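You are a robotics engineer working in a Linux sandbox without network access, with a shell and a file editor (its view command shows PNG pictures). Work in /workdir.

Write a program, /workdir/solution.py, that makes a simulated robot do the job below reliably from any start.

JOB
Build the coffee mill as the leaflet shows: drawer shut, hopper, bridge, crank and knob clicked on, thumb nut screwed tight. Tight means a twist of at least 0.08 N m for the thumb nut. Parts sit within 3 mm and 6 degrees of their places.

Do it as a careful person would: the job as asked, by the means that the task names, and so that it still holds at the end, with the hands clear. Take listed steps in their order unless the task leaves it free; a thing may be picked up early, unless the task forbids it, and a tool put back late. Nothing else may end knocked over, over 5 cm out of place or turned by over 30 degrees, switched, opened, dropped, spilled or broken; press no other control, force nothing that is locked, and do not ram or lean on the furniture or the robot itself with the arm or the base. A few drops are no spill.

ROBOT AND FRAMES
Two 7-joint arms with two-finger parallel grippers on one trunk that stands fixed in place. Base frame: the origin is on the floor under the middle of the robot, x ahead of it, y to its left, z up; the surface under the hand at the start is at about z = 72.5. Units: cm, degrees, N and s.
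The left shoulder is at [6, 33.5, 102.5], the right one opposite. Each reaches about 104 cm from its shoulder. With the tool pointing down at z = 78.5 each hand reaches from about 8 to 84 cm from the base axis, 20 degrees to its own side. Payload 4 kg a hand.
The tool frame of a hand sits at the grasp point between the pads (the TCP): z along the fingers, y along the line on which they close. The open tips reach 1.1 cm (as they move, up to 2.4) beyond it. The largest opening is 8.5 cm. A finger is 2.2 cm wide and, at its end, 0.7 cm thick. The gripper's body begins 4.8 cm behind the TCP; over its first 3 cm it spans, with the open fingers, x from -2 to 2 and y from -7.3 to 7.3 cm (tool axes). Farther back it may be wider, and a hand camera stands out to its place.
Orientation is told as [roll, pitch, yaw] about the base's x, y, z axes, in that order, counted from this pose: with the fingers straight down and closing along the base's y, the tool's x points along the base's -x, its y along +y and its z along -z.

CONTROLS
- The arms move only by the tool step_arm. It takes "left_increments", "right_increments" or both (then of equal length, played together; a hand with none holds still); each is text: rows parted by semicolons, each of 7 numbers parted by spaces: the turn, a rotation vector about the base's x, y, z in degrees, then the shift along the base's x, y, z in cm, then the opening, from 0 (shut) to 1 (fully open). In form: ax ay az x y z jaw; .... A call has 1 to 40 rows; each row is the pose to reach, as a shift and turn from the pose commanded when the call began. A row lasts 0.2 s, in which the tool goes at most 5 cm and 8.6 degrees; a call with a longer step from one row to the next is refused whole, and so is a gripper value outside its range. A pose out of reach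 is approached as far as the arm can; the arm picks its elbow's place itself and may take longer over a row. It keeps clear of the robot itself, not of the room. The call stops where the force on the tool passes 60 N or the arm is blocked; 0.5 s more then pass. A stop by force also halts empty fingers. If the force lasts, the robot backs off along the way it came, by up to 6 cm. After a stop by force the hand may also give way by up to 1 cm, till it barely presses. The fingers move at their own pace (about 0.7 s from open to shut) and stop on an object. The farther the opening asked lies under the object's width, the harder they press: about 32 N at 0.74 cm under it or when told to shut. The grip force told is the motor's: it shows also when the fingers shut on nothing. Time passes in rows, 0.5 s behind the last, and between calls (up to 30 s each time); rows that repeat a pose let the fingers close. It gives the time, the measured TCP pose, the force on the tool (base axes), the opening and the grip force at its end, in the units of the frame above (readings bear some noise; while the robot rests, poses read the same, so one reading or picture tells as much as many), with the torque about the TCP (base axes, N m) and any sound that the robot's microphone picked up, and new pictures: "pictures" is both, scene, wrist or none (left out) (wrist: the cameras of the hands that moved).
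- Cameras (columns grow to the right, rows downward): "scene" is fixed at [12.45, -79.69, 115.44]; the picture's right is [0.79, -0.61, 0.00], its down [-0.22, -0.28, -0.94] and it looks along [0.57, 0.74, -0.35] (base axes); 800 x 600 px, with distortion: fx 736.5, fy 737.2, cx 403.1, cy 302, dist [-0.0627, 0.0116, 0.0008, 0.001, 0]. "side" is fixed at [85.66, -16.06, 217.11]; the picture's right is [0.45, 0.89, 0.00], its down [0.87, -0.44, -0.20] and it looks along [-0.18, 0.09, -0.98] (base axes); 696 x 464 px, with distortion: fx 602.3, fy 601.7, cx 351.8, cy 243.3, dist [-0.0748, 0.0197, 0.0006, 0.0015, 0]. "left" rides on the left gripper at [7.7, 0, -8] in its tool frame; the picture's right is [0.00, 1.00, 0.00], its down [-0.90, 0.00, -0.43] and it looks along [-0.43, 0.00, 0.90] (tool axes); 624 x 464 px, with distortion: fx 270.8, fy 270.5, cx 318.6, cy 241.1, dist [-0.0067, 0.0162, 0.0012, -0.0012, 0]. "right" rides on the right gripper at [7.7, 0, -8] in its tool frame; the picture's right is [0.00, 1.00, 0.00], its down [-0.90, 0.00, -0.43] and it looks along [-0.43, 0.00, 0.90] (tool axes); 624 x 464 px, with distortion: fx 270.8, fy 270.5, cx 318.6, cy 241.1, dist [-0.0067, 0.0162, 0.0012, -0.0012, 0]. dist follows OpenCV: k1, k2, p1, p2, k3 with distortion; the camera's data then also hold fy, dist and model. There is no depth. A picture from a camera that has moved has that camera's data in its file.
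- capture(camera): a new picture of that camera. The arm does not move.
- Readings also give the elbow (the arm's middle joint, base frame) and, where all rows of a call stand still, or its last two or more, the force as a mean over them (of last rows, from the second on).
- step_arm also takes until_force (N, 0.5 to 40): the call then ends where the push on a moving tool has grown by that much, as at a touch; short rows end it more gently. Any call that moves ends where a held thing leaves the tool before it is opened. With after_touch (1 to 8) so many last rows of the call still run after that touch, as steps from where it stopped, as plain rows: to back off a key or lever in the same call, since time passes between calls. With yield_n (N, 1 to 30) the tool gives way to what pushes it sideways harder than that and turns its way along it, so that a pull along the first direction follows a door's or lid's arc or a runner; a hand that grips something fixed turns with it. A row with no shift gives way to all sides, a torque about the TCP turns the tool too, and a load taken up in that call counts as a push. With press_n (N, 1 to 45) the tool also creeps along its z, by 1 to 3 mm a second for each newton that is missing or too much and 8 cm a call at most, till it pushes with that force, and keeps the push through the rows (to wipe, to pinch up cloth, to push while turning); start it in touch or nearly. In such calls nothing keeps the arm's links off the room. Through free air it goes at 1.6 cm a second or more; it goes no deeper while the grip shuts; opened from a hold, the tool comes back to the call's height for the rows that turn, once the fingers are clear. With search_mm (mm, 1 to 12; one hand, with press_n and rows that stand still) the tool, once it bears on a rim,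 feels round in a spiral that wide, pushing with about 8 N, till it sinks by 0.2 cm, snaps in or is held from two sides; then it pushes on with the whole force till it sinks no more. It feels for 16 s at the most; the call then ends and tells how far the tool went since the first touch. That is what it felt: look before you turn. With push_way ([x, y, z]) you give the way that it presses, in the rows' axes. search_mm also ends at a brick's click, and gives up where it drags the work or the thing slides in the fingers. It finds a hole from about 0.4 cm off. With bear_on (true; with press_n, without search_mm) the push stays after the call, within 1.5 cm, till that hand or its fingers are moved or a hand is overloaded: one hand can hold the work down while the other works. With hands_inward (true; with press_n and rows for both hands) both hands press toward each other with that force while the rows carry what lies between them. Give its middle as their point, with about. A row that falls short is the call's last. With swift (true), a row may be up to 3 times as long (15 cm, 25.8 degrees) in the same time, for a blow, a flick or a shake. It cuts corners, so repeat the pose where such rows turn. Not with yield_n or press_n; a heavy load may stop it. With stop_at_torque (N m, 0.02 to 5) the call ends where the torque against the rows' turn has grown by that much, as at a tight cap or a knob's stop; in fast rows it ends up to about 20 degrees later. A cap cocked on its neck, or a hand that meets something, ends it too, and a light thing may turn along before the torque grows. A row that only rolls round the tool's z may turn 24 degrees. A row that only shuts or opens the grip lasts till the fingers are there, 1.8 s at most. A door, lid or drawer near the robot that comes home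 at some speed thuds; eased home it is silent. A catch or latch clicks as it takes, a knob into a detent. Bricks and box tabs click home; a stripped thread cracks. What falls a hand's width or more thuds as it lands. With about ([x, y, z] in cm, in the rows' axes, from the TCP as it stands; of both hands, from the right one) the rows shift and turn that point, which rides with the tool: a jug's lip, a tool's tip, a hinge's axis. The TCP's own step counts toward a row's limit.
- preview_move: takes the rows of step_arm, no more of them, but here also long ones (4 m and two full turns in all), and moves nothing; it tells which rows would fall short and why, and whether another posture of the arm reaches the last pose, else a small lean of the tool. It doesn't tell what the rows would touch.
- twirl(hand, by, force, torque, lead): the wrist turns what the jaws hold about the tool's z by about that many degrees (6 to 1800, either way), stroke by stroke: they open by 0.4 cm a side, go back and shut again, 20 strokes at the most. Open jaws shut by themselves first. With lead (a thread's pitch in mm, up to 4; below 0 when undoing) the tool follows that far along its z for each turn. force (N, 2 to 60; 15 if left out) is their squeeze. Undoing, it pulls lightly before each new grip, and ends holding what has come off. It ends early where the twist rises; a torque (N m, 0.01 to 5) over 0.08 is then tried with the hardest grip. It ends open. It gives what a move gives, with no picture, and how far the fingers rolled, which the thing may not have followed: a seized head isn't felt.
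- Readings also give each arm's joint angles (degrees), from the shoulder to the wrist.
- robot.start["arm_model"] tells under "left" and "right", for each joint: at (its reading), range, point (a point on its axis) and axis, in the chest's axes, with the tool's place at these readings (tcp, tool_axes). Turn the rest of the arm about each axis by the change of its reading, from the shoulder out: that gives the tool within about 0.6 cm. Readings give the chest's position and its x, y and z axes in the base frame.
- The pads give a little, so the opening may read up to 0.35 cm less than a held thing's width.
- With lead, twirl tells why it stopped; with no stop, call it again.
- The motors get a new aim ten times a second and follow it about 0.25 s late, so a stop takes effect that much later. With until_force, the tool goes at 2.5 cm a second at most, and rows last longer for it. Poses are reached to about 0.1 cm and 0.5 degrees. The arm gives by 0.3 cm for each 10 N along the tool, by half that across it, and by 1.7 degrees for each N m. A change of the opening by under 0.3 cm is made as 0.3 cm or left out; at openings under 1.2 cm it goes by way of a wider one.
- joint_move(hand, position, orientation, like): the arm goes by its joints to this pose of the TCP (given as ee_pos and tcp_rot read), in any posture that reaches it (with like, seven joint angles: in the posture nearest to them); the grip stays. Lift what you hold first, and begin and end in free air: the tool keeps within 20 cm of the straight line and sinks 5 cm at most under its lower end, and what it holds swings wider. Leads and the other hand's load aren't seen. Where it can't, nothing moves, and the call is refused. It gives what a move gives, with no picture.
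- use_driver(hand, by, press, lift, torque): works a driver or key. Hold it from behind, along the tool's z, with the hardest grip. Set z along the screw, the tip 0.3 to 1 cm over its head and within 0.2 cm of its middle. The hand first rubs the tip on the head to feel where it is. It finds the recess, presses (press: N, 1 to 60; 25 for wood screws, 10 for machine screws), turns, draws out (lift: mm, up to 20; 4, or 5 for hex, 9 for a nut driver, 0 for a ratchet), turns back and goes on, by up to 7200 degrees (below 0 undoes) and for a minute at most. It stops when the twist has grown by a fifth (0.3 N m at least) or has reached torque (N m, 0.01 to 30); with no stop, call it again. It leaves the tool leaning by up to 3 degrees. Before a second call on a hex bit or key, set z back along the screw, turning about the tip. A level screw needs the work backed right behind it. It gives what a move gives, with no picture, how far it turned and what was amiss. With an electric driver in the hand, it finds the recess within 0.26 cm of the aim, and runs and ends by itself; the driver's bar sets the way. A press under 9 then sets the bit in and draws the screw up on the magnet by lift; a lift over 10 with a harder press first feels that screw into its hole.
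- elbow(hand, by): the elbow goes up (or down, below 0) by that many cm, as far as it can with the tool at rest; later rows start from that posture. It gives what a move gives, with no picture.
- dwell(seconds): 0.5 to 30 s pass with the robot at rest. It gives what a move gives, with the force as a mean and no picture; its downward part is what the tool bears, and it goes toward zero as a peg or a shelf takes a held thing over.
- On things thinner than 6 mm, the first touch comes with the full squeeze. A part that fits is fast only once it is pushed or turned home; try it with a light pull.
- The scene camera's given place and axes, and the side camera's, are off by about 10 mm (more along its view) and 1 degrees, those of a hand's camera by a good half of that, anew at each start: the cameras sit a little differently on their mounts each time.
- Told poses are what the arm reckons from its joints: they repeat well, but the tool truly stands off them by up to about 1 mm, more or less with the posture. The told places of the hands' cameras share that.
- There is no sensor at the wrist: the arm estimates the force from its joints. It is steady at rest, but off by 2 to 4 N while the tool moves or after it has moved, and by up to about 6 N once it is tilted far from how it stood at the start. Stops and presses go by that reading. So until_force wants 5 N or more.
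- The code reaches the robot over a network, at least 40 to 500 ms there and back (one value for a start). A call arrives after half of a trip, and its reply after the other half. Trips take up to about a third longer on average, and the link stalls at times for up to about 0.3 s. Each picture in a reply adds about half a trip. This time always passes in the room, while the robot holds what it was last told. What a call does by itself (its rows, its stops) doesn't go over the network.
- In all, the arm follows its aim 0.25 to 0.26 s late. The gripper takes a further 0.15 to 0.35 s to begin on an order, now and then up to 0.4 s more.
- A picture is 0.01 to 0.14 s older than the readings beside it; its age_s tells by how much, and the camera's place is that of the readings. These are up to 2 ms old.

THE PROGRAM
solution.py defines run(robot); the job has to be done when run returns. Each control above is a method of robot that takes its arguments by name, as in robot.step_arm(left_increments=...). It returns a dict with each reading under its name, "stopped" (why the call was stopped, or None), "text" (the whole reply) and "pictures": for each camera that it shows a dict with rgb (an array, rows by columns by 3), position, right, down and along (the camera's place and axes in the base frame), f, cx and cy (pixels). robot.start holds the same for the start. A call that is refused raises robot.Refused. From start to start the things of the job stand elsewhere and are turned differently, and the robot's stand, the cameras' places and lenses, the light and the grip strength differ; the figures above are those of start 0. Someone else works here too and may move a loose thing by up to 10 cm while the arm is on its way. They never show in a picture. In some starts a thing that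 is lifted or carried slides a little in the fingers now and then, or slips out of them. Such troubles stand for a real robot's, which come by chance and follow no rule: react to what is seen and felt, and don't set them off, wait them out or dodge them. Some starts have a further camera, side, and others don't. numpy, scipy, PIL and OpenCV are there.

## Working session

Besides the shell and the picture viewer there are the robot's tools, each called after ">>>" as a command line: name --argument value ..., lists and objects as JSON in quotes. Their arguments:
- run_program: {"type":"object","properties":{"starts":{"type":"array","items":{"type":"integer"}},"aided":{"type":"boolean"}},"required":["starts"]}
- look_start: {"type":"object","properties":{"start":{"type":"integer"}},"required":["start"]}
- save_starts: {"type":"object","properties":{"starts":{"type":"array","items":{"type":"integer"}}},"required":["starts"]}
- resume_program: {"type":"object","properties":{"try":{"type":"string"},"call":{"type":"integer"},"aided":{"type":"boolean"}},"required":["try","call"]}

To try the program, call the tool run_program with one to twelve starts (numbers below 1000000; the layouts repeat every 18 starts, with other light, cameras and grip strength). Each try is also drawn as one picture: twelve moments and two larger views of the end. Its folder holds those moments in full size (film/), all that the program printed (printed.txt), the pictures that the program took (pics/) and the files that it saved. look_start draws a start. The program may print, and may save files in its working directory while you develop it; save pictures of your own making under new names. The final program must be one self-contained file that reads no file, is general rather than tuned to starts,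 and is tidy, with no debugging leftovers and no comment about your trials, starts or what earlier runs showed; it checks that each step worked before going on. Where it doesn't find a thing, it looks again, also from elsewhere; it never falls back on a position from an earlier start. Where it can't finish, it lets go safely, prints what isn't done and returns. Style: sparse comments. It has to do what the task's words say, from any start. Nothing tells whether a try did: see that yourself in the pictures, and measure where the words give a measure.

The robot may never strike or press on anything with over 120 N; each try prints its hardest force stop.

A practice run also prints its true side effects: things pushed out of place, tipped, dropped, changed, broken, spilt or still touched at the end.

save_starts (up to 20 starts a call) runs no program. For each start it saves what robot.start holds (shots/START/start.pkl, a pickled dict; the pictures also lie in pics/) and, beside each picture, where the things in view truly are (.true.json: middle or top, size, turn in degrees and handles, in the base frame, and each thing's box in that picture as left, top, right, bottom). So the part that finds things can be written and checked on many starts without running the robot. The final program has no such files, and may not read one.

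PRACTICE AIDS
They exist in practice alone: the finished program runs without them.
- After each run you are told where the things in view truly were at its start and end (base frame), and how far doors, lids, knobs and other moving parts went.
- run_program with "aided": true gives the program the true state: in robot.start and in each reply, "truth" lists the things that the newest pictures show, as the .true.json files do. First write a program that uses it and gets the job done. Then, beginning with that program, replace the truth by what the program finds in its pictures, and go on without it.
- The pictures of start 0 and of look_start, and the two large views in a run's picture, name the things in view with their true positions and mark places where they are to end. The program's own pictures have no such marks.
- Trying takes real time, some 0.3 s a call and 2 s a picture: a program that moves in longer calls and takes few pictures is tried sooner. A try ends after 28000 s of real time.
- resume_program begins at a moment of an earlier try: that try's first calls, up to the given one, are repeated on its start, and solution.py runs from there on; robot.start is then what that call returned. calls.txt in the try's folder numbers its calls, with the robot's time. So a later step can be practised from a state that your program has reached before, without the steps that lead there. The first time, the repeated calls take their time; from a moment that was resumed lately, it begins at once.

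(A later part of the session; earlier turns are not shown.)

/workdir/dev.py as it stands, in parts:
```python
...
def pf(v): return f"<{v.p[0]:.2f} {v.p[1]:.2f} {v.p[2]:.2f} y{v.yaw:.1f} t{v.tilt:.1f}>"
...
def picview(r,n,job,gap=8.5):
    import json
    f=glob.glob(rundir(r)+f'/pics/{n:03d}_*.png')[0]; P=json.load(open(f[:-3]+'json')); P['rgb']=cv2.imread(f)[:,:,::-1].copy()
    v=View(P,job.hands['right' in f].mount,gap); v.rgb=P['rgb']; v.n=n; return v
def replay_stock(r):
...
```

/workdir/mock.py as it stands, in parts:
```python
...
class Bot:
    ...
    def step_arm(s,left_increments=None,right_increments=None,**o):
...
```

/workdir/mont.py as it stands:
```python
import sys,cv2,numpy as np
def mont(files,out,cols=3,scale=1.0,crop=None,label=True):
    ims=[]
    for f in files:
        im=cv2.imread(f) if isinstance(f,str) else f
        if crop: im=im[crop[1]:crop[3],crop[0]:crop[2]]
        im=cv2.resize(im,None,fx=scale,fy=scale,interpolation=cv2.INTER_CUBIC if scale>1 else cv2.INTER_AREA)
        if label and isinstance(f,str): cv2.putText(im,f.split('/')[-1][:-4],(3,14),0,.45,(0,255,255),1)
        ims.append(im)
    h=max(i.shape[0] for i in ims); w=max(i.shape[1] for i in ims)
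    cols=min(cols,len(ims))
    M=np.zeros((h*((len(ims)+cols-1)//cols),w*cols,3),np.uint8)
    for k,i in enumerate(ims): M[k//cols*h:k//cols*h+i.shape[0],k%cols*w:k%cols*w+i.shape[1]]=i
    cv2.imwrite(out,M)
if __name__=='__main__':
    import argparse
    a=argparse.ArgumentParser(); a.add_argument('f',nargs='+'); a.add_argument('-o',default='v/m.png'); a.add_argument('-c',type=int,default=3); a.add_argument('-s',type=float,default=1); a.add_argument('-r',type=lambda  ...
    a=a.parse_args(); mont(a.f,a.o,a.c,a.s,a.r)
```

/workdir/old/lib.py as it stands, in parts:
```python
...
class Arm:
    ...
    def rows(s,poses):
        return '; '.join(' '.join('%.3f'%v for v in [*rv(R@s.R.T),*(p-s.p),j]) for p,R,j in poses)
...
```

View /workdir/runs/069_start526/film.png

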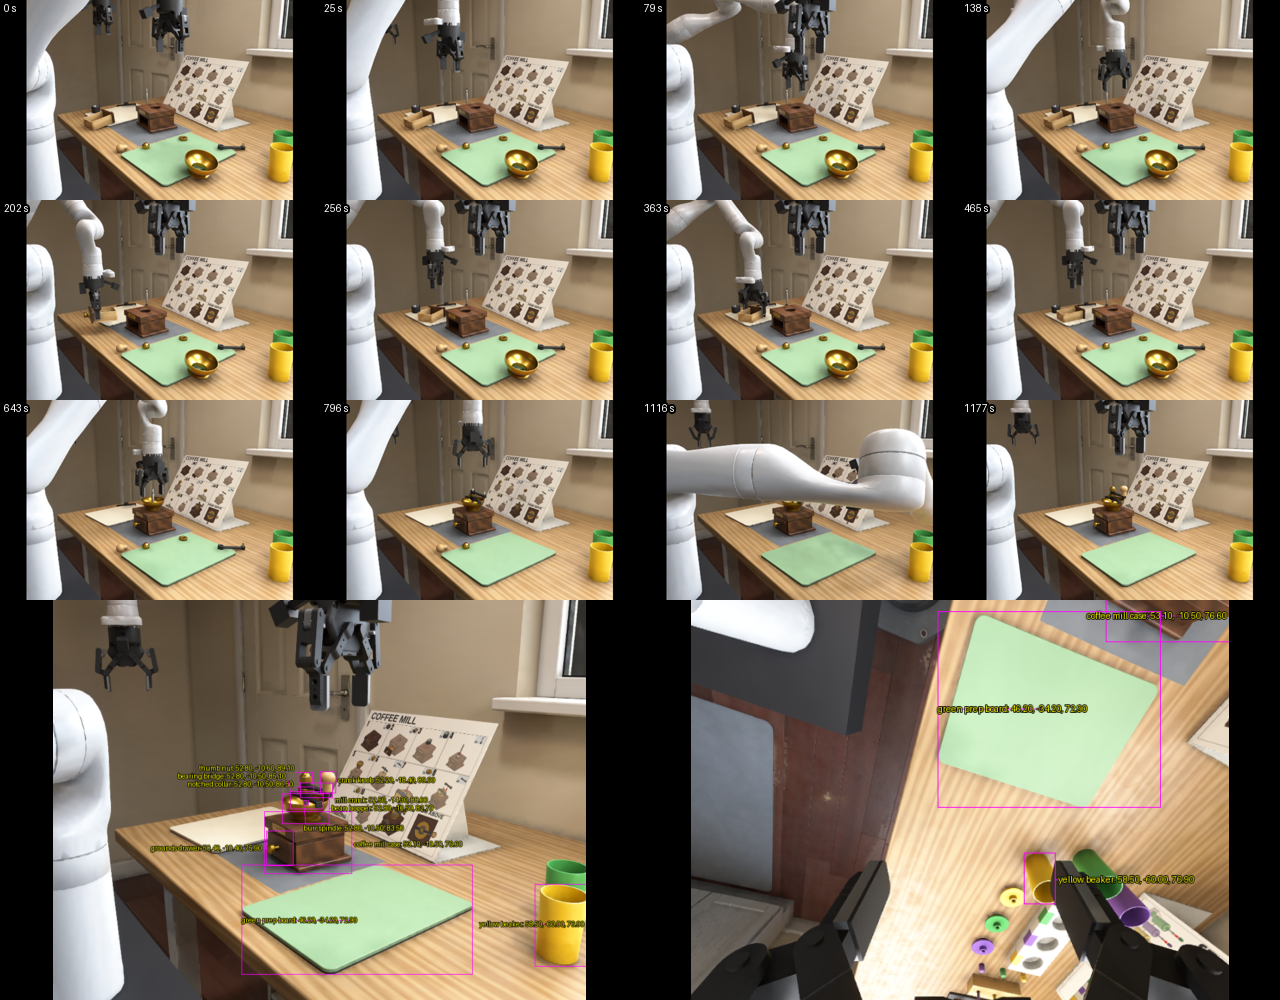

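```bash
cd /workdir; cp solution.py final_v4.py; ls runs/069_start526 | head; cut -c1-230 runs/069_start526/calls.txt | sed -n 60,230p
```

```text
calls.txt
film
film.png
pics
printed.txt
solution.py
60 131.6 s joint_move
61 134.5 s step_arm
62 134.6 s capture
63 137.8 s step_arm
64 137.9 s capture
65 141.1 s step_arm
66 141.2 s capture
67 143.2 s step_arm
68 146.2 s step_arm
69 146.2 s capture
70 149.1 s step_arm
71 150.4 s step_arm
72 151.6 s step_arm
73 153.4 s step_arm
74 155.7 s step_arm
75 156.9 s step_arm
76 157.9 s step_arm
77 159.3 s step_arm
78 162.5 s step_arm
79 162.6 s capture
80 165.8 s step_arm
81 165.9 s capture
82 169.1 s step_arm
83 169.2 s capture
84 170.9 s step_arm
85 174.4 s joint_move
86 177.8 s step_arm
87 177.8 s capture
88 182.6 s step_arm
89 182.7 s capture
90 191.2 s step_arm
91 191.3 s capture
92 194.1 s step_arm
93 195.9 s step_arm
94 197.1 s step_arm
95 202.2 s step_arm
96 203.8 s step_arm
97 203.8 s capture
98 205.9 s step_arm
99 205.9 s capture
100 208.2 s step_arm
101 209.5 s step_arm
102 210.7 s step_arm
103 216.1 s step_arm
104 217.7 s step_arm
105 220.1 s step_arm
106 221.2 s step_arm
107 222.4 s step_arm
108 223.9 s step_arm
109 227.6 s joint_move
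110 231.3 s step_arm
111 231.4 s capture
112 235.4 s step_arm
113 235.5 s capture
114 238.7 s step_arm
115 238.8 s capture
116 240.6 s step_arm
117 249.1 s joint_move
118 251.8 s step_arm
119 251.9 s capture
120 256.0 s step_arm
121 256.0 s capture
122 263.3 s step_arm
123 263.4 s capture
124 266.2 s step_arm
125 268.0 s step_arm
126 269.2 s step_arm
127 274.4 s step_arm
128 275.1 s step_arm
129 275.2 s capture
130 277.2 s step_arm
131 277.3 s capture
132 279.2 s step_arm
133 280.6 s step_arm
134 281.7 s step_arm
135 287.2 s step_arm
136 288.8 s step_arm
137 291.1 s step_arm
138 292.3 s step_arm
139 293.4 s step_arm
140 295.1 s step_arm
141 298.8 s joint_move
142 302.5 s step_arm
143 302.6 s capture
144 306.6 s step_arm
145 306.6 s capture
146 309.9 s step_arm
147 309.9 s capture
148 311.9 s step_arm
149 320.4 s joint_move
150 323.1 s step_arm
151 323.2 s capture
152 327.0 s step_arm
153 327.1 s capture
154 333.2 s step_arm
155 333.2 s capture
156 336.0 s step_arm
157 337.9 s step_arm
158 339.1 s step_arm
159 344.2 s step_arm
160 345.0 s step_arm
161 345.1 s capture
162 347.1 s step_arm
163 347.2 s capture
164 349.0 s step_arm
165 351.3 s step_arm
166 353.0 s step_arm
167 358.3 s step_arm
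168 359.9 s step_arm
169 362.2 s step_arm
170 363.4 s step_arm
171 364.5 s step_arm
172 366.3 s step_arm
173 369.9 s joint_move
174 372.9 s step_arm
175 373.0 s capture
176 376.2 s step_arm
177 376.3 s capture
178 379.5 s step_arm
179 379.6 s capture
180 381.2 s step_arm
181 389.8 s joint_move
182 392.5 s step_arm
183 392.6 s capture
184 396.6 s step_arm
185 396.7 s capture
186 402.6 s step_arm
187 402.6 s capture
188 405.4 s step_arm
189 407.3 s step_arm
190 408.4 s step_arm
191 413.4 s step_arm
192 414.1 s step_arm
193 414.2 s capture
194 416.2 s step_arm
195 416.3 s capture
196 418.1 s step_arm
197 419.8 s step_arm
198 421.1 s step_arm
199 426.3 s step_arm
200 428.3 s step_arm
201 430.6 s step_arm
202 431.8 s step_arm
203 432.9 s step_arm
204 434.5 s step_arm
205 438.1 s joint_move
206 441.2 s step_arm
207 441.2 s capture
208 444.5 s step_arm
209 444.5 s capture
210 447.8 s step_arm
211 447.8 s capture
212 449.6 s step_arm
213 458.0 s joint_move
214 460.8 s step_arm
215 460.8 s capture
216 464.9 s step_arm
217 464.9 s capture
218 472.0 s step_arm
219 472.1 s capture
220 474.9 s step_arm
221 476.7 s step_arm
222 477.9 s step_arm
223 482.9 s step_arm
224 484.4 s step_arm
225 484.5 s capture
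226 486.5 s step_arm
227 486.6 s capture
228 488.4 s step_arm
229 491.7 s step_arm
230 492.7 s step_arm
```

```bash
cd /workdir; ls runs/069_start526/pics | head -150 | tr '\n' ' '; cat dev.py; cat runs/069_start526/printed.txt; head -c 600 runs/069_start526/pics/$(ls runs/069_start526/pics | grep json | sed -n 50p)
```

```text
000_left.json 000_left.png 000_right.json 000_right.png 000_scene.json 000_scene.png 000_side.json 000_side.png 005_left.json 005_left.png 007_left.json 007_left.png 009_left.json 009_left.png 012_left.json 012_left.png 017_right.json 017_right.png 019_right.json 019_right.png 021_right.json 021_right.png 024_right.json 024_right.png 027_right.json 027_right.png 029_right.json 029_right.png 031_right.json 031_right.png 034_right.json 034_right.png 036_right.json 036_right.png 039_right.json 039_right.png 041_right.json 041_right.png 044_right.json 044_right.png 046_right.json 046_right.png 051_left.json 051_left.png 054_left.json 054_left.png 056_left.json 056_left.png 058_left.json 058_left.png 061_left.json 061_left.png 063_left.json 063_left.png 066_left.json 066_left.png 068_left.json 068_left.png 070_left.json 070_left.png 075_right.json 075_right.png 078_right.json 078_right.png 080_right.json 080_right.png 084_right.json 084_right.png 095_right.json 095_right.png 098_right.json 098_right.png 100_right.json 100_right.png 105_left.json 105_left.png 107_left.json 107_left.png 110_left.json 110_left.png 117_left.json 117_left.png 119_left.json 119_left.png 133_right.json 133_right.png 135_right.json 135_right.png 137_right.json 137_right.png 142_left.json 142_left.png 145_left.json 145_left.png 147_left.json 147_left.png 154_left.json 154_left.png 156_left.json 156_left.png 169_right.json 169_right.png 172_right.json 172_right.png 174_right.json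 174_right.png 179_left.json 179_left.png 181_left.json 181_left.png 183_left.json 183_left.png 190_left.json 190_left.png 192_left.json 192_left.png 205_right.json 205_right.png 207_right.json 207_right.png 209_right.json 209_right.png 214_left.json 214_left.png 216_left.json 216_left.png 218_left.json 218_left.png 225_left.json 225_left.png 227_left.json 227_left.png 240_right.json 240_right.png 242_right.json 242_right.png 244_right.json 244_right.png 248_left.json 248_left.png 251_left.json 251_left.png 253_left.json 253_left.png 259_left.json 259_left.png 261_left.json 261_left.png 268_left.json 268_left.png import sys; sys.path[:0]=['/workdir/src','/workdir']
import pickle,glob,time
from f_job import *
from mont import mont
np.set_printoptions(precision=2,suppress=True,linewidth=200)
TRUE={'case':'coffee mill case','drawer':'grounds drawer','ring':'burr ring','spindle':'burr spindle','hopper':'bean hopper','bridge':'bearing bridge','collar':'notched collar','crank':'mill crank','nut':'thumb nut','knob':'crank knob'}
PARTS={p.name:p for p in make_parts()}
def rundir(r):
    r=str(r).split(':'); return sorted(glob.glob(f'/workdir/runs/{int(r[0]):03d}_start'+(r[1] if len(r)>1 else '*')))[0]
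def state(r,name='drawer'): return pickle.load(open(f'{rundir(r)}/state_{name}.pkl','rb'))
def view(r,n,gap=None,src=None):
    d=pickle.load(open(f'{rundir(r)}/p{n:03d}.pkl','rb')); h,P=list(d['pictures'].items())[0]
    m=state(src or r)['hands'][h=='right'][0]
    v=View(P,m.copy(),gap if gap is not None else d['gap'] or 8.5); v.rgb=P['rgb']; v.truth={t['name']:t for t in d.get('truth') or []}; v.n=n; return v
def draw(v,items,half=None,out=450,centre=None,mask=True):
    if items or centre is not None:
        px=v.project(items[0][1]@items[0][0].points) if items else None
        c=(px.min(0)+px.max(0))/2 if centre is None else v.project(np.array(centre))
        h=half or max(px.max(0)-px.min(0))*0.6+4
    else: c,h=np.array([312,232]),312
    if half==312: c=np.array([312,232])
    s=out/(2*h)
    M=np.array([[s,0,out/2-s*c[0]],[0,s,out/2-s*c[1]]])
    im=cv2.warpAffine(np.ascontiguousarray(v.rgb[:,:,::-1]),M,(out,out),flags=cv2.INTER_CUBIC)
    im=(255*(im/255.)**0.7).astype(np.uint8)
    if mask:
        m=cv2.warpAffine(v.clear,M,(out,out))>0.5
        cs,_=cv2.findContours(m.astype(np.uint8),cv2.RETR_LIST,cv2.CHAIN_APPROX_NONE); cv2.drawContours(im,cs,-1,(255,128,0),1)
    for shape,pose in items:
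        idx,outer,px,n=v.outline(shape,pose)
        for q,o in zip(np.clip(px*s+M[:,2],-99,9999),outer):
            cv2.circle(im,(int(q[0]*16),int(q[1]*16)),16,(0,0,255) if o else (255,255,0),-1,cv2.LINE_AA,4)
    return im
def pf(v): return f"<{v.p[0]:.2f} {v.p[1]:.2f} {v.p[2]:.2f} y{v.yaw:.1f} t{v.tilt:.1f}>"
class FakeRobot:
    def __init__(s,start):
        s.start=dict(start); s.Refused=Exception
        for n,y in (('left',42),('right',-42)):
            s.start.update({n+'_tcp_rot':[0,0,70*np.sign(y)],n+'_ee_pos':[36,y,105.5],n+'_finger_gap':8.5,n+'_joint angles':[-55.0, 20.0, -55.0, 100.0, 15.0, 75.0, 110.0]})
def rawview(r,n,mounts):
    d=pickle.load(open(f'{rundir(r)}/p{n:03d}.pkl','rb')); h,P=list(d['pictures'].items())[0]
    v=View(P,mounts[h=='right'],d['gap'] or 8.5); v.rgb=P['rgb']; v.truth={t['name']:t for t in d.get('truth') or []}; v.n=n; return v
def offline(r,name):
    s=pickle.load(open(f'{rundir(r)}/{name}.pkl','rb')); job=Job(FakeRobot(s['start']))
    for t,p in zip(job.scene.things,s['poses']): t.pose=p and Pose(*p)
    if 'mill' in s: job.mill=[p for p in job.parts if p.name in s['mill']]
    return job,s
def pics(r):
    import os
    return [(int(os.path.basename(f).split('_')[0]),os.path.basename(f).split('_')[1][:-5]) for f in sorted(glob.glob(rundir(r)+'/pics/*.json'),key=lambda f:int(os.path.basename(f).split('_')[0])) if 'true' not in f and not os.path.basename(f).startswith('000')]
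def picview(r,n,job,gap=8.5):
    import json
    f=glob.glob(rundir(r)+f'/pics/{n:03d}_*.png')[0]; P=json.load(open(f[:-3]+'json')); P['rgb']=cv2.imread(f)[:,:,::-1].copy()
    v=View(P,job.hands['right' in f].mount,gap); v.rgb=P['rgb']; v.n=n; return v
def replay_stock(r):
    start=state('54:228')['start']; job=Job(FakeRobot(start)); it=iter(pics(r))
    def nxt(hand):
        n,h=next(it); assert h==hand.name,(n,h); return picview(r,n,job)
    job.overview=lambda hand:[nxt(job.use(hand)) for _ in range(4)]
    job.board_views=lambda hand:[nxt(job.use(hand)) for _ in range(4)]
    for h in job.hands: h.survey=lambda p,d,angles,h=h:[nxt(h) for _ in angles]
    def use(hand):
        hand.parked=False; job.other(hand).parked=True; return hand
    job.use=use; job.take_stock()
    s={'start':start,'poses':[t.pose and (t.pose.p,t.pose.R) for t in job.scene.things],'hands':[(h.mount.copy(),) for h in job.hands]}
    pickle.dump(s,open(rundir(r)+'/state_drawer.pkl','wb')); return job
Trouble: the drawer does not go in.
Trouble: the drawer does not go in.
Trouble: the drawer does not go in.
Trouble: the drawer does not go in.
The coffee mill is built.
{"position": [42.32, -9.92, 86.44], "right": [0.0023, -1.0, -0.0012], "down": [-0.9027, -0.0025, 0.4303], "along": [-0.4303, 0.0, -0.9027], "f": 270.8, "cx": 318.6, "cy": 241.1, "fy": 270.5, "dist": [-0.0067, 0.0162, 0.0012, -0.0012, 0], "model": "radial", "age_s": 0.022}
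```

```bash
cd /workdir; cat an_drawer.py; cat devtail.py; grep -l "drawer does not go in" runs/*/printed.txt
```

```text
from dev import *
import re
for d in sorted(glob.glob('/workdir/runs/03[1-9]_start*')+glob.glob('/workdir/runs/0[4-9]*_start*')):
    if len(sys.argv)>1 and d.split('/')[-1][:3]<sys.argv[1]: continue
    try: L=open(d+'/log.txt').read().split('\n')
    except: continue
    last=None
    for i,l in enumerate(L):
        m=re.search(r'#(\d+) capture',l)
        if m: last=int(m.group(1))
        if '> lower' in l and 'drawer' in l:
            T={t['name']:t for t in pickle.load(open(f'{d}/p{last:03d}.pkl','rb'))['truth']}
            c,dr=T.get(TRUE['case']),T.get(TRUE['drawer'])
            j=next(k for k in range(i,len(L)) if '< lower' in L[k])
            s=L[j-1]; pos=re.findall(r'\[([-\d., ]+)\]',s[s.index('t='):]); p0=re.findall(r'\[([-\d., ]+)\]',L[i+1][L[i+1].index('t='):])
            if c and dr:
                cy=c['yaw']; dv=np.array(dr['centre'])-c['centre']
                print(d[-11:],last,l.split()[-3:],L[j].split()[2],'rel',dv,'turn',c['yaw'],dr['yaw'],'tilt',dr['tilt'],'rot',pos[1],'went',np.round(np.array(eval(pos[0]))-eval(p0[0]),2),'F',pos[2])

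import pickle, time, traceback, os
RESUME = None
HOOK = None
LOG = open("log.txt", "w", buffering=1)
DEPTH = [0]
STATE = {"n": 0, "truth": {}, "t": 0}
TRUE = {'case':'coffee mill case','drawer':'grounds drawer','ring':'burr ring','spindle':'burr spindle','hopper':'bean hopper','bridge':'bearing bridge','collar':'notched collar','crank':'mill crank','nut':'thumb nut','knob':'crank knob'}


def err(part, pose):
    t = STATE["truth"].get(TRUE[part.name])
    if not t or pose is None:
        return ""
    return " " + fmt(np.round(pose @ part.shape.middle - t["centre"], 2)) + f" tilt {pose.tilt:.0f}/{t['tilt']}"


def log(*a):
    LOG.write("  " * DEPTH[0] + " ".join(str(x) for x in a) + "\n")


def fmt(v):
    if isinstance(v, Pose):
        return f"<{v.p[0]:.2f} {v.p[1]:.2f} {v.p[2]:.2f} y{v.yaw:.1f} t{v.tilt:.1f}>"
    if isinstance(v, (Part, Hand)):
        return v.name
    if isinstance(v, View):
        return f"V{getattr(v, 'n', '')}"
    if isinstance(v, (list, tuple)):
        return "[" + " ".join(fmt(x) for x in v[:5]) + ("..]" if len(v) > 5 else "]")
    if isinstance(v, np.ndarray):
        return str(np.round(v, 2).tolist()) if v.size < 8 else "arr"
    if isinstance(v, (float, np.floating)):
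        return f"{v:.2f}"
    if isinstance(v, Hold):
        return f"H{v.width}"
    if callable(v):
        return v.__name__
    if isinstance(v, (Shape, Thing)):
        return type(v).__name__
    return str(v)[:60]


class Proxy:
    def __init__(self, robot, start):
        self._r, self.start, self.Refused = robot, start, robot.Refused

    def __getattr__(self, name):
        f = getattr(self._r, name)

        def call(**kw):
            STATE["n"] += 1
            n = STATE["n"]
            hand = kw.get("hand") or kw.get("camera") or ("left" if "left_increments" in kw else "right")
            short = {k: (v.count(";") + 1 if k.endswith("increments") else v) for k, v in kw.items() if k not in ("hand", "camera", "like", "orientation", "position")}
            try:
                r = f(**kw)
            except Exception as e:
                log(f"#{n} {name} {short} REFUSED {e}")
                raise
            STATE["t"] = r.get("t") or STATE["t"]
            if r.get(hand + "_finger_gap") is not None:
                STATE[hand] = r[hand + "_finger_gap"]
            if r.get("truth"):
                for item in r["truth"]:
                    STATE["truth"][item.get("name")] = item
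            if r.get("pictures"):
                pickle.dump({"pictures": r["pictures"], "truth": r.get("truth"), "gap": STATE.get(hand)}, open(f"p{n:03d}.pkl", "wb"))
            notes = [l for l in r["text"].split("\n") if any(w in l for w in ("heard", "left the tool", "out of reach", "rolled", "felt", "since the first", "sank", "went"))]
            if name == "capture":
                log(f"#{n} capture {hand} t={r.get('t')}", *notes)
            else:
                log(f"#{n} {name} {hand} {list(short.values())[0] if name == 'step_arm' else ''} {[(k, v) for k, v in short.items() if not k.endswith('increments')] or ''} t={r.get('t')}",
                    r.get(hand + "_ee_pos"), r.get(hand + "_tcp_rot"), "F", r.get(hand + "_wrist_force"), "gap", r.get(hand + "_finger_gap"),
                    ("STOP " + r["stopped"]) if r.get("stopped") else "", *notes)
            return r
        return call


def trace(cls, name):
    f = getattr(cls, name)

    def wrapped(self, *a, **k):
        log(f"> {name}", *(fmt(x) for x in a))
        DEPTH[0] += 1
        t0 = time.process_time()
        held0 = a[0].held if name == "check_grip" else None
        try:
            r = f(self, *a, **k)
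        except Trouble as e:
            DEPTH[0] -= 1
            log(f"! {name}: {e}")
            raise
        DEPTH[0] -= 1
        extra = ""
        part = next((x for x in a if isinstance(x, Part)), None)
        if part is not None and part.pose is not None:
            extra = "pose " + fmt(part.pose)
        if name == "check_grip":
            h = a[0]
            tool = a[1][-1].tool
            extra = f"CG {h.load.name} moved " + fmt(h.held @ h.load.shape.middle - held0 @ h.load.shape.middle) + " turned " + fmt(swing(held0.R[:, 2], h.held.R[:, 2])) + " ERR" + err(h.load, tool @ h.held) + " NOM" + err(h.load, tool @ held0)
        if name == "measure":
            extra += " seat " + fmt(self.seat(part)) + " ERR" + err(part, part.pose)
        if name == "find":
            extra += " ERR" + err(part, part.pose)
        if name in ("calibrate", "find_front", "follow_mill"):
            extra = "case " + fmt(self.case.pose) + (" mounts " + " ".join(fmt(h.mount) for h in self.hands) if name == "calibrate" else "")
        if name == "take_stock":
            extra = " ".join(p.name + fmt(p.pose) for p in self.parts)
        log(f"< {name}", fmt(r) if r is not None else "", extra, f"cpu {time.process_time() - t0:.1f}")
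        return r
    setattr(cls, name, wrapped)


for _n in [n for n in vars(Job) if not n.startswith("_") and callable(vars(Job)[n]) and n not in ("use", "nearer", "turns", "ranked", "seat", "bench_cost", "guesses", "build", "persist", "other", "place_for", "pushes", "shoves", "reach_cost", "lookalikes", "astray", "seat_places", "rest_places")]:
    trace(Job, _n)

_play = Hand.play
POSTURES = []


def _logged_play(self, poses, jaw=None, **options):
    before = self.joints.copy()
    try:
        return _play(self, poses, jaw, **options)
    finally:
        POSTURES.append((STATE["n"], self.name, before, [(p.p, p.R) for p in poses], self.joints.copy()))
        elbow = self.arm.forward(self.joints)[1][3]
        if elbow[2] < 112:
            log("ELBOW", fmt(elbow))


Hand.play = _logged_play
_view_init = View.__init__


def _numbered(self, *a, **k):
    _view_init(self, *a, **k)
    self.n = STATE["n"]


View.__init__ = _numbered
_best_fit = best_fit


def best_fit(*a, **k):
    r = _best_fit(*a, **k)
    log("best_fit", fmt(r[0]), fmt(r[1]))
    return r


_mount = Job.mount


def _saving(self, part):
    if not os.path.exists(f"state_{part.name}.pkl"):
        state = {"n": STATE["n"], "start": {k: self.link.robot.start[k] for k in ("arm_model", "chest position", "chest axes")},
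                 "poses": [t.pose and (t.pose.p, t.pose.R) for t in self.scene.things], "mill": [p.name for p in self.mill], "done": [p.name for p in self.done],
                 "hands": [(h.mount.copy(), h.offset.copy(), h.parked, (h.aim.p, h.aim.R), h.jaw) for h in self.hands]}
        pickle.dump(state, open(f"state_{part.name}.pkl", "wb"))
        log(f"STATE {part.name} at call {STATE['n']}")
    return _mount(self, part)


Job.mount = _saving


def run(robot):
    start = dict(robot.start)
    if RESUME:
        state = pickle.load(open(RESUME, "rb"))
        start.update(state["start"])
        STATE["n"] = state["n"]
    job = Job(Proxy(robot, start))
    if RESUME:
        for thing, pose in zip(job.scene.things, state["poses"]):
            thing.pose = pose and Pose(*pose)
        job.mill = [p for p in job.parts if p.name in state["mill"]]
        job.done = [p for p in job.parts if p.name in state["done"]]
        for h, (m, o, parked, aim, jaw) in zip(job.hands, state["hands"]):
            h.mount[:], h.offset, h.parked, h.aim, h.jaw = m, o, parked, Pose(*aim), jaw
        job.take_stock = job.place_case = lambda: None
    try:
        if HOOK:
            exec(open(HOOK).read(), globals(), {"job": job})
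        else:
            job.build()
    except Exception:
        log(traceback.format_exc())
        print(traceback.format_exc()[-1200:])
    pickle.dump((POSTURES, {k: start[k] for k in ("arm_model", "chest position", "chest axes")}), open("postures.pkl", "wb"))
    print("calls", STATE["n"], "t", STATE["t"], "cpu", round(time.process_time()))
runs/035_start58/printed.txt
runs/035_start59/printed.txt
runs/050_start109/printed.txt
runs/056_start305/printed.txt
runs/057_start305/printed.txt
runs/059_start407/printed.txt
runs/064_start506/printed.txt
runs/067_start513/printed.txt
runs/067_start514/printed.txt
runs/069_start526/printed.txt
```

```bash
cd /workdir; cat > an526.py <<'E'
from dev import *
job=replay_stock('69:526')
print('case',pf(job.case.pose),'drawer',pf(job.drawer.pose),[h.mount for h in job.hands])
ims=[]
for n in (119,156,192,227,261):
    v=picview('69:526',n,job,7.4); print(n,pf(v.tool))
    ims.append(cv2.resize(v.rgb[:,:,::-1],None,fx=1,fy=1))
for n in (117,):
    v=picview('69:526',n,job,7.4); ims.append(v.rgb[:,:,::-1].copy())
cv2.imwrite('o.png',np.vstack([np.hstack(ims[:3]),np.hstack(ims[3:6])]))
E
OMP_NUM_THREADS=1 python an526.py
```

```text
case <55.37 -8.57 72.50 y-96.8 t0.0> drawer <41.23 6.69 73.28 y96.9 t0.1> [array([ 0.25,  0.29, -0.57, -0.36, -0.23, -0.31]), array([-0.19, -0.36, -0.4 ,  0.02, -0.18, -0.01])]
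119 <34.41 -10.10 78.38 y-128.1 t179.8>
156 <34.62 -9.93 78.42 y-23.8 t179.9>
192 <34.96 -10.09 78.41 y15.0 t179.8>
227 <36.72 -9.27 78.35 y-146.9 t179.7>
261 <37.66 -9.33 78.39 y-132.0 t179.9>
```

View /workdir/o.png

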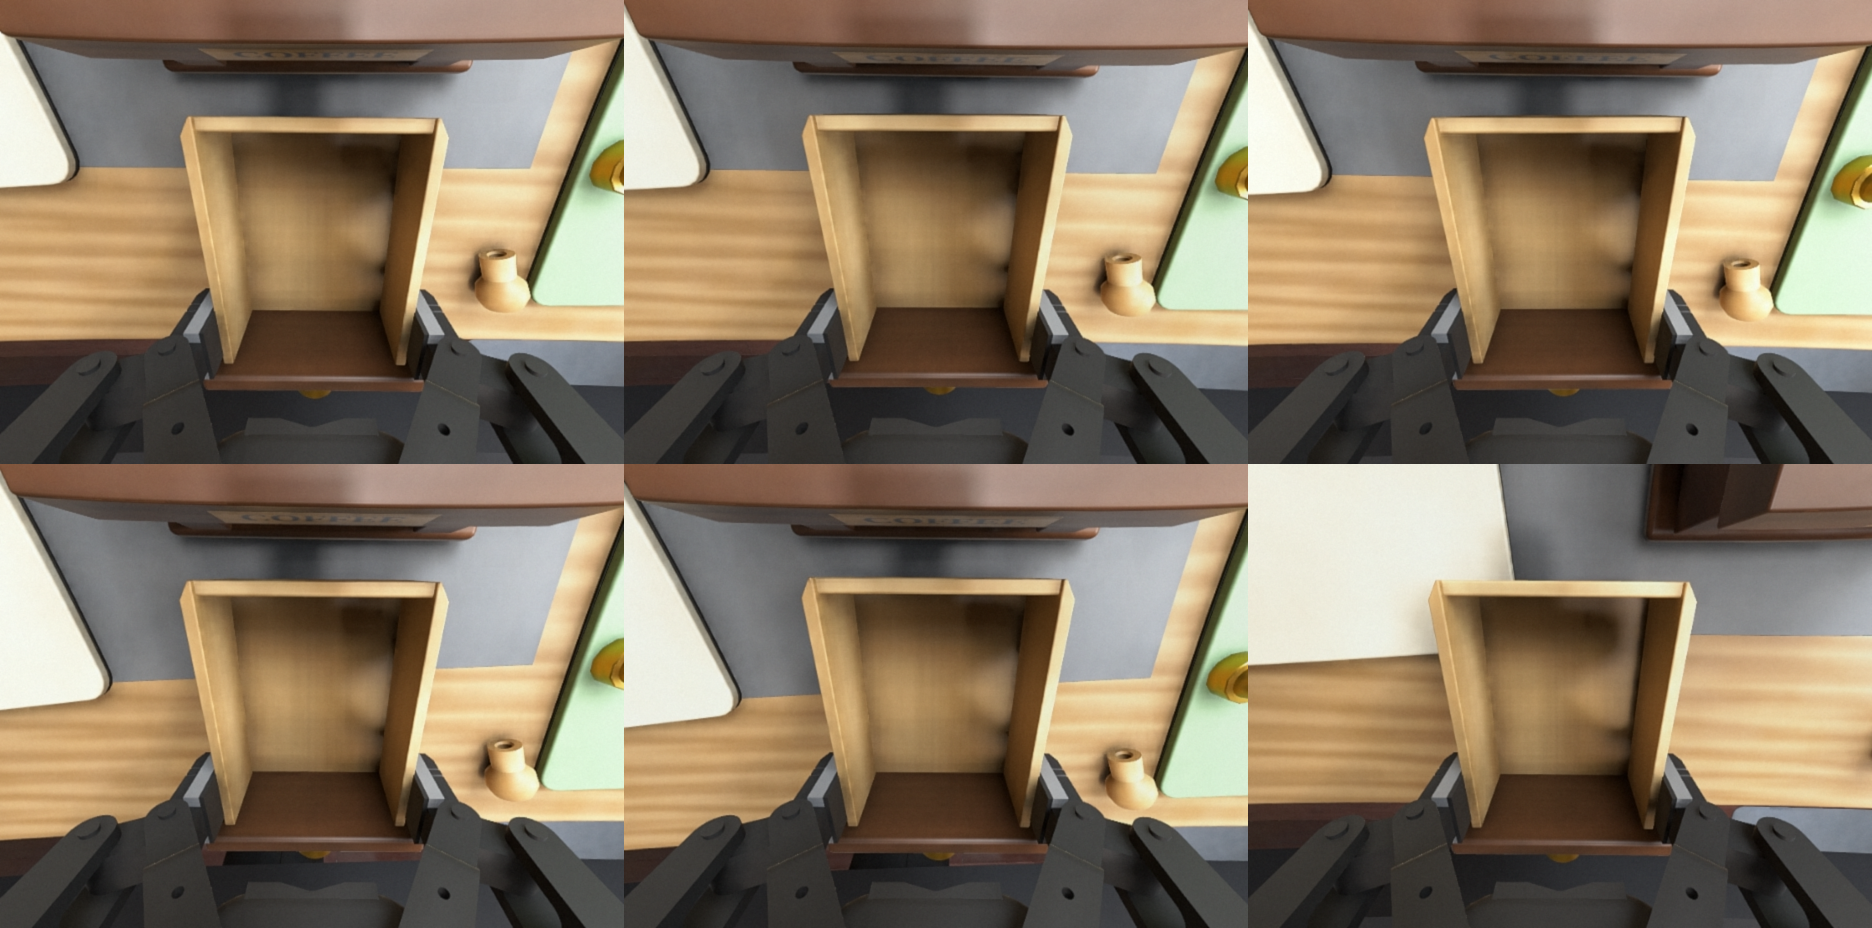

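```bash
cd /workdir; cat > solution.py <<'E'
import numpy as np
def run(robot):
    def show(r):
        for t in r.get("truth") or []:
            if t["name"] in ("grounds drawer","coffee mill case"): print({k:v for k,v in t.items() if k not in ("box","size")})
    s=robot.start
    print(s["left_ee_pos"],s["left_tcp_rot"],s["left_wrist_force"],s["left_finger_gap"])
    show(robot.capture(camera="scene"))
    for k in range(9):
        r=robot.step_arm(left_increments="0 0 0 0.2 0 0 0;0 0 0 0.2 0 0 0;0 0 0 0.2 0 0 0")
        print(k,r["left_ee_pos"],r["left_wrist_force"],r["left_ft_torque"])
    show(robot.capture(camera="scene"))
    robot.capture(camera="left")
    for k in range(6):
        r=robot.step_arm(left_increments="0 0 0 0.05 0 0.1 0;0 0 0 0.05 0 0.1 0;0 0 0 0.05 0 0.1 0")
        print('up',k,r["left_ee_pos"],r["left_wrist_force"],r["left_ft_torque"])
    show(robot.capture(camera="scene"))
E
```

```text
(no output)
```

>>> resume_program --try "069_start526" --call 100 --aided true

```text
start 526: the program ran to its end; ended at 226 s after 19 calls; force stops 0; side effects: mill drawer is still touched; picture: runs/070_start526/film.png
truly, at the start (base frame, cm): coffee mill case middle [55.7, -8.6, 76.6], turned -97.0 degrees; grounds drawer middle [38.1, 6.3, 75.5], turned 98.0 degrees; burr ring middle [42.8, 22.7, 74.8], turned 5.0 degrees; burr spindle middle [63.3, 9.6, 79.1], turned -86.0 degrees; notched collar middle [54.2, -27.0, 73.7], turned -156.0 degrees; bean hopper middle [43.1, -46.2, 75.1], turned 4.0 degrees; bearing bridge middle [60.1, 24.2, 74.0], turned 148.0 degrees; mill crank middle [62.1, -41.9, 74.1], turned -27.0 degrees; thumb nut middle [39.8, -25.0, 74.2], turned -36.0 degrees; crank knob middle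 [33.1, -21.0, 73.7], turned 110.0 degrees; green prep board middle [46.2, -34.2, 72.9], turned -88.0 degrees; cream prep board middle [52.9, 14.3, 73.4], turned -86.0 degrees; yellow beaker middle [58.5, -60.0, 76.9], turned -90.0 degrees; green beaker middle [68.0, -55.5, 76.9], turned -90.0 degrees
truly, at the end (base frame, cm): coffee mill case middle [49.8, -10.1, 76.7], turned -91.0 degrees; grounds drawer middle [39.3, -10.0, 76.5], turned -89.0 degrees; burr ring middle [42.8, 22.7, 74.8], turned 5.0 degrees; burr spindle middle [63.3, 9.6, 79.1], turned -86.0 degrees; notched collar middle [54.2, -27.0, 73.7], turned -156.0 degrees; bean hopper middle [43.1, -46.2, 75.1], turned 4.0 degrees; bearing bridge middle [60.1, 24.2, 74.0], turned 148.0 degrees; mill crank middle [62.1, -41.9, 74.1], turned -27.0 degrees; thumb nut middle [39.8, -25.0, 74.2], turned -36.0 degrees; crank knob middle [33.1, -21.0, 73.7], turned 110.0 degrees; green prep board middle [46.2, -34.2, 72.9], turned -88.0 degrees; cream prep board middle [52.9, 14.3, 73.4], turned -86.0 degrees; yellow beaker middle [58.5, -60.0, 76.9], turned -90.0 degrees; coffee mill leaflet middle [82.5, -8.3, 85.8], turned -96.0 degrees
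[35.79, -9.95, 76.45] [-0.3, 0.1, -179.6] [1.7, -0.9, -0.4] 7.39
{'name': 'coffee mill case', 'centre': [49.8, -10.2, 76.6], 'yaw': -90.0, 'tilt': 0, 'foot_top_z': [72.5, 80.7]}
{'name': 'grounds drawer', 'centre': [37.3, -9.9, 76.0], 'yaw': -90.0, 'tilt': 1, 'foot_top_z': [73.7, 78.3]}
0 [35.97, -9.97, 76.42] [1.6, -1.7, 1.8] [0.25, 0.28, -0.11]
1 [36.14, -10.0, 76.45] [1.1, 0.5, 0.7] [0.03, 0.23, -0.03]
2 [36.37, -10.0, 76.46] [1.8, 0.7, 0.3] [-0.07, 0.33, -0.06]
3 [36.57, -10.0, 76.45] [1.2, 0.3, 0.2] [-0.05, 0.21, -0.08]
4 [36.74, -10.0, 76.45] [0.6, -1.3, -0.1] [0.11, 0.23, -0.15]
5 [37.02, -10.04, 76.44] [2.1, -1.5, 0.9] [0.05, 0.34, -0.31]
6 [37.14, -10.04, 76.5] [0.4, -2.7, -0.4] [0.07, 0.25, -0.28]
7 [37.36, -10.05, 76.46] [-0.1, -1.0, 2.2] [-0.1, 0.05, -0.17]
8 [37.54, -10.06, 76.45] [-0.5, -1.7, 2.3] [-0.03, 0.02, -0.18]
{'name': 'coffee mill case', 'centre': [49.8, -10.1, 76.6], 'yaw': -90.0, 'tilt': 0, 'foot_top_z': [72.5, 80.7]}
{'name': 'grounds drawer', 'centre': [39.0, -10.0, 76.0], 'yaw': -90.0, 'tilt': 1, 'foot_top_z': [73.7, 78.3]}
up 0 [37.6, -10.0, 76.5] [-1.1, -2.9, 1.0] [0.03, 0.01, -0.22]
up 1 [37.62, -10.01, 76.64] [-0.2, -1.0, 0.4] [-0.03, 0.04, -0.21]
up 2 [37.72, -9.99, 76.72] [0.8, -1.5, 0.8] [0.05, 0.22, -0.11]
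up 3 [37.73, -10.0, 76.77] [1.2, -1.2, -0.8] [0.12, 0.37, -0.08]
up 4 [37.79, -10.01, 76.88] [0.3, -0.3, -0.7] [0.09, 0.32, -0.03]
up 5 [37.85, -10.01, 76.97] [-0.3, -0.2, -1.9] [0.08, 0.42, -0.07]
{'name': 'coffee mill case', 'centre': [49.8, -10.1, 76.7], 'yaw': -91.0, 'tilt': 1, 'foot_top_z': [72.5, 80.9]}
{'name': 'grounds drawer', 'centre': [39.3, -10.0, 76.5], 'yaw': -89.0, 'tilt': 1, 'foot_top_z': [74.2, 78.8]}
```

```bash
cd /workdir; cp final_v4.py solution.py; cat runs/070*/printed.txt
```

```text
[35.79, -9.95, 76.45] [-0.3, 0.1, -179.6] [1.7, -0.9, -0.4] 7.39
{'name': 'coffee mill case', 'centre': [49.8, -10.2, 76.6], 'yaw': -90.0, 'tilt': 0, 'foot_top_z': [72.5, 80.7]}
{'name': 'grounds drawer', 'centre': [37.3, -9.9, 76.0], 'yaw': -90.0, 'tilt': 1, 'foot_top_z': [73.7, 78.3]}
0 [35.97, -9.97, 76.42] [1.6, -1.7, 1.8] [0.25, 0.28, -0.11]
1 [36.14, -10.0, 76.45] [1.1, 0.5, 0.7] [0.03, 0.23, -0.03]
2 [36.37, -10.0, 76.46] [1.8, 0.7, 0.3] [-0.07, 0.33, -0.06]
3 [36.57, -10.0, 76.45] [1.2, 0.3, 0.2] [-0.05, 0.21, -0.08]
4 [36.74, -10.0, 76.45] [0.6, -1.3, -0.1] [0.11, 0.23, -0.15]
5 [37.02, -10.04, 76.44] [2.1, -1.5, 0.9] [0.05, 0.34, -0.31]
6 [37.14, -10.04, 76.5] [0.4, -2.7, -0.4] [0.07, 0.25, -0.28]
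7 [37.36, -10.05, 76.46] [-0.1, -1.0, 2.2] [-0.1, 0.05, -0.17]
8 [37.54, -10.06, 76.45] [-0.5, -1.7, 2.3] [-0.03, 0.02, -0.18]
{'name': 'coffee mill case', 'centre': [49.8, -10.1, 76.6], 'yaw': -90.0, 'tilt': 0, 'foot_top_z': [72.5, 80.7]}
{'name': 'grounds drawer', 'centre': [39.0, -10.0, 76.0], 'yaw': -90.0, 'tilt': 1, 'foot_top_z': [73.7, 78.3]}
up 0 [37.6, -10.0, 76.5] [-1.1, -2.9, 1.0] [0.03, 0.01, -0.22]
up 1 [37.62, -10.01, 76.64] [-0.2, -1.0, 0.4] [-0.03, 0.04, -0.21]
up 2 [37.72, -9.99, 76.72] [0.8, -1.5, 0.8] [0.05, 0.22, -0.11]
up 3 [37.73, -10.0, 76.77] [1.2, -1.2, -0.8] [0.12, 0.37, -0.08]
up 4 [37.79, -10.01, 76.88] [0.3, -0.3, -0.7] [0.09, 0.32, -0.03]
up 5 [37.85, -10.01, 76.97] [-0.3, -0.2, -1.9] [0.08, 0.42, -0.07]
{'name': 'coffee mill case', 'centre': [49.8, -10.1, 76.7], 'yaw': -91.0, 'tilt': 1, 'foot_top_z': [72.5, 80.9]}
{'name': 'grounds drawer', 'centre': [39.3, -10.0, 76.5], 'yaw': -89.0, 'tilt': 1, 'foot_top_z': [74.2, 78.8]}
```

```bash
cd /workdir; cat > /tmp/probe.py <<'E'
import numpy as np
def run(robot):
    def show(r):
        for t in r.get("truth") or []:
            if t["name"] in ("grounds drawer","coffee mill case"): print({k:v for k,v in t.items() if k not in ("box","size")})
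    xs=XS
    r=robot.step_arm(left_increments=";".join(f"0 0 0 {x:.3f} {-0.007*x:.3f} 0 0" for x in xs),until_force=7)
    print(r["stopped"],r["t"],r["left_ee_pos"],r["left_wrist_force"],r["left_ft_torque"])
    show(robot.capture(camera="scene"))
E
sed 's/XS/np.linspace(0,5.5,15)[1:]/' /tmp/probe.py > solution.py
```

```text
(no output)
```

>>> resume_program --try "069_start526" --call 100 --aided true

```text
start 526: the program ran to its end; ended at 210 s after 2 calls; force stops 0; side effects: mill drawer is still touched; picture: runs/071_start526/film.png
truly, at the start (base frame, cm): coffee mill case middle [55.7, -8.6, 76.6], turned -97.0 degrees; grounds drawer middle [38.1, 6.3, 75.5], turned 98.0 degrees; burr ring middle [42.8, 22.7, 74.8], turned 5.0 degrees; burr spindle middle [63.3, 9.6, 79.1], turned -86.0 degrees; notched collar middle [54.2, -27.0, 73.7], turned -156.0 degrees; bean hopper middle [43.1, -46.2, 75.1], turned 4.0 degrees; bearing bridge middle [60.1, 24.2, 74.0], turned 148.0 degrees; mill crank middle [62.1, -41.9, 74.1], turned -27.0 degrees; thumb nut middle [39.8, -25.0, 74.2], turned -36.0 degrees; crank knob middle [33.1, -21.0, 73.7], turned 110.0 degrees; green prep board middle [46.2, -34.2, 72.9], turned -88.0 degrees; cream prep board middle [52.9, 14.3, 73.4], turned -86.0 degrees; yellow beaker middle [58.5, -60.0, 76.9], turned -90.0 degrees; green beaker middle [68.0, -55.5, 76.9], turned -90.0 degrees
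truly, at the end (base frame, cm): coffee mill case middle [49.9, -10.1, 76.6], turned -90.0 degrees; grounds drawer middle [37.8, -10.0, 76.0], turned -90.0 degrees; burr ring middle [42.8, 22.7, 74.8], turned 5.0 degrees; burr spindle middle [63.3, 9.6, 79.1], turned -86.0 degrees; notched collar middle [54.2, -27.0, 73.7], turned -156.0 degrees; bean hopper middle [43.1, -46.2, 75.1], turned 4.0 degrees; bearing bridge middle [60.1, 24.2, 74.0], turned 148.0 degrees; mill crank middle [62.1, -41.9, 74.1], turned -27.0 degrees; thumb nut middle [39.8, -25.0, 74.2], turned -36.0 degrees; crank knob middle [33.1, -21.0, 73.7], turned 110.0 degrees; green prep board middle [46.2, -34.2, 72.9], turned -88.0 degrees; cream prep board middle [52.9, 14.3, 73.4], turned -86.0 degrees; yellow beaker middle [58.5, -60.0, 76.9], turned -90.0 degrees
stopped in row 4 (left hand): the force on the tool changed by as much as was asked; the commanded pose now lies on the row's line, as far along as the tool got 209.5 [36.35, -9.99, 76.45] [0.4, -1.4, -0.4] [0.13, 0.14, -0.08]
{'name': 'coffee mill case', 'centre': [49.9, -10.1, 76.6], 'yaw': -90.0, 'tilt': 0, 'foot_top_z': [72.5, 80.7]}
{'name': 'grounds drawer', 'centre': [37.8, -10.0, 76.0], 'yaw': -90.0, 'tilt': 1, 'foot_top_z': [73.7, 78.3]}
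```

```bash
cd /workdir; sed 's/XS/np.r_[np.linspace(0,1.5,16)[1:],np.linspace(1.5,5.5,15)[1:]]/' /tmp/probe.py > solution.py
```

```text
(no output)
```

>>> resume_program --try "069_start526" --call 100 --aided true

```text
start 526: the program ran to its end; ended at 215 s after 2 calls; force stops 0; side effects: mill drawer is still touched; picture: runs/072_start526/film.png
truly, at the start (base frame, cm): coffee mill case middle [55.7, -8.6, 76.6], turned -97.0 degrees; grounds drawer middle [38.1, 6.3, 75.5], turned 98.0 degrees; burr ring middle [42.8, 22.7, 74.8], turned 5.0 degrees; burr spindle middle [63.3, 9.6, 79.1], turned -86.0 degrees; notched collar middle [54.2, -27.0, 73.7], turned -156.0 degrees; bean hopper middle [43.1, -46.2, 75.1], turned 4.0 degrees; bearing bridge middle [60.1, 24.2, 74.0], turned 148.0 degrees; mill crank middle [62.1, -41.9, 74.1], turned -27.0 degrees; thumb nut middle [39.8, -25.0, 74.2], turned -36.0 degrees; crank knob middle [33.1, -21.0, 73.7], turned 110.0 degrees; green prep board middle [46.2, -34.2, 72.9], turned -88.0 degrees; cream prep board middle [52.9, 14.3, 73.4], turned -86.0 degrees; yellow beaker middle [58.5, -60.0, 76.9], turned -90.0 degrees; green beaker middle [68.0, -55.5, 76.9], turned -90.0 degrees
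truly, at the end (base frame, cm): coffee mill case middle [49.8, -10.1, 76.6], turned -90.0 degrees; grounds drawer middle [42.8, -10.0, 76.0], turned -90.0 degrees; burr ring middle [42.8, 22.7, 74.8], turned 5.0 degrees; burr spindle middle [63.3, 9.6, 79.1], turned -86.0 degrees; notched collar middle [54.2, -27.0, 73.7], turned -156.0 degrees; bean hopper middle [43.1, -46.2, 75.1], turned 4.0 degrees; bearing bridge middle [60.1, 24.2, 74.0], turned 148.0 degrees; mill crank middle [62.1, -41.9, 74.1], turned -27.0 degrees; thumb nut middle [39.8, -25.0, 74.2], turned -36.0 degrees; crank knob middle [33.1, -21.0, 73.7], turned 110.0 degrees; green prep board middle [46.2, -34.2, 72.9], turned -88.0 degrees; cream prep board middle [52.9, 14.3, 73.4], turned -86.0 degrees; coffee mill leaflet middle [82.5, -8.3, 85.8], turned -96.0 degrees; yellow beaker middle [58.5, -60.0, 76.9], turned -90.0 degrees
None 214.5 [41.32, -10.03, 76.45] [0.6, -1.1, 0.2] [0.0, 0.1, -0.14]
{'name': 'coffee mill case', 'centre': [49.8, -10.1, 76.6], 'yaw': -90.0, 'tilt': 0, 'foot_top_z': [72.5, 80.7]}
{'name': 'grounds drawer', 'centre': [42.8, -10.0, 76.0], 'yaw': -90.0, 'tilt': 1, 'foot_top_z': [73.7, 78.3]}
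```

```bash
cd /workdir; cp final_v4.py solution.py
```

```text
(no output)
```

```bash
cd /workdir; cat > solution.py <<'E'
import numpy as np
def run(robot):
    def truth():
        T={t["name"]:t for t in robot.capture(camera="scene")["truth"]}
        return T["coffee mill case"],T["grounds drawer"]
    pos=np.array(robot.start["left_ee_pos"]); pos[1]=-10.05; z0=pos[2]
    def go(rows,**k):
        nonlocal pos
        r=robot.step_arm(left_increments=";".join(f"0 0 0 {x:.3f} {y:.3f} {z:.3f} 0" for x,y,z in rows),**k)
        pos=np.array(r["left_ee_pos"]) if r["stopped"] else pos+rows[-1]
        return r
    c,d=truth()
    for dz,full in ((-0.1,0),(0.1,0),(-0.2,0),(0.2,0),(-0.3,0),(0.3,0),(0.6,1)):
        want=np.array([c["centre"][0]-14.0,c["centre"][1]+0.1,z0+dz])
        back=np.array([want[0]-pos[0],0,0]); go([back/2,back]); go([want-pos]*2)
        xs=np.r_[np.linspace(0,1.5,16)[1:],np.linspace(1.5,5.5,11)[1:] if full else [1.9,2.3]]
        x0=pos[0]; r=go([np.array([x,0,0]) for x in xs],until_force=7)
        c2,d=truth()
        print(dz,bool(r["stopped"]),round(pos[0]-x0,2),r["left_wrist_force"],"case moved",np.round(np.subtract(c2["centre"],c["centre"]),1),c2["yaw"],"drawer",d["centre"],d["tilt"])
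        c=c2
E
```

```text
(no output)
```

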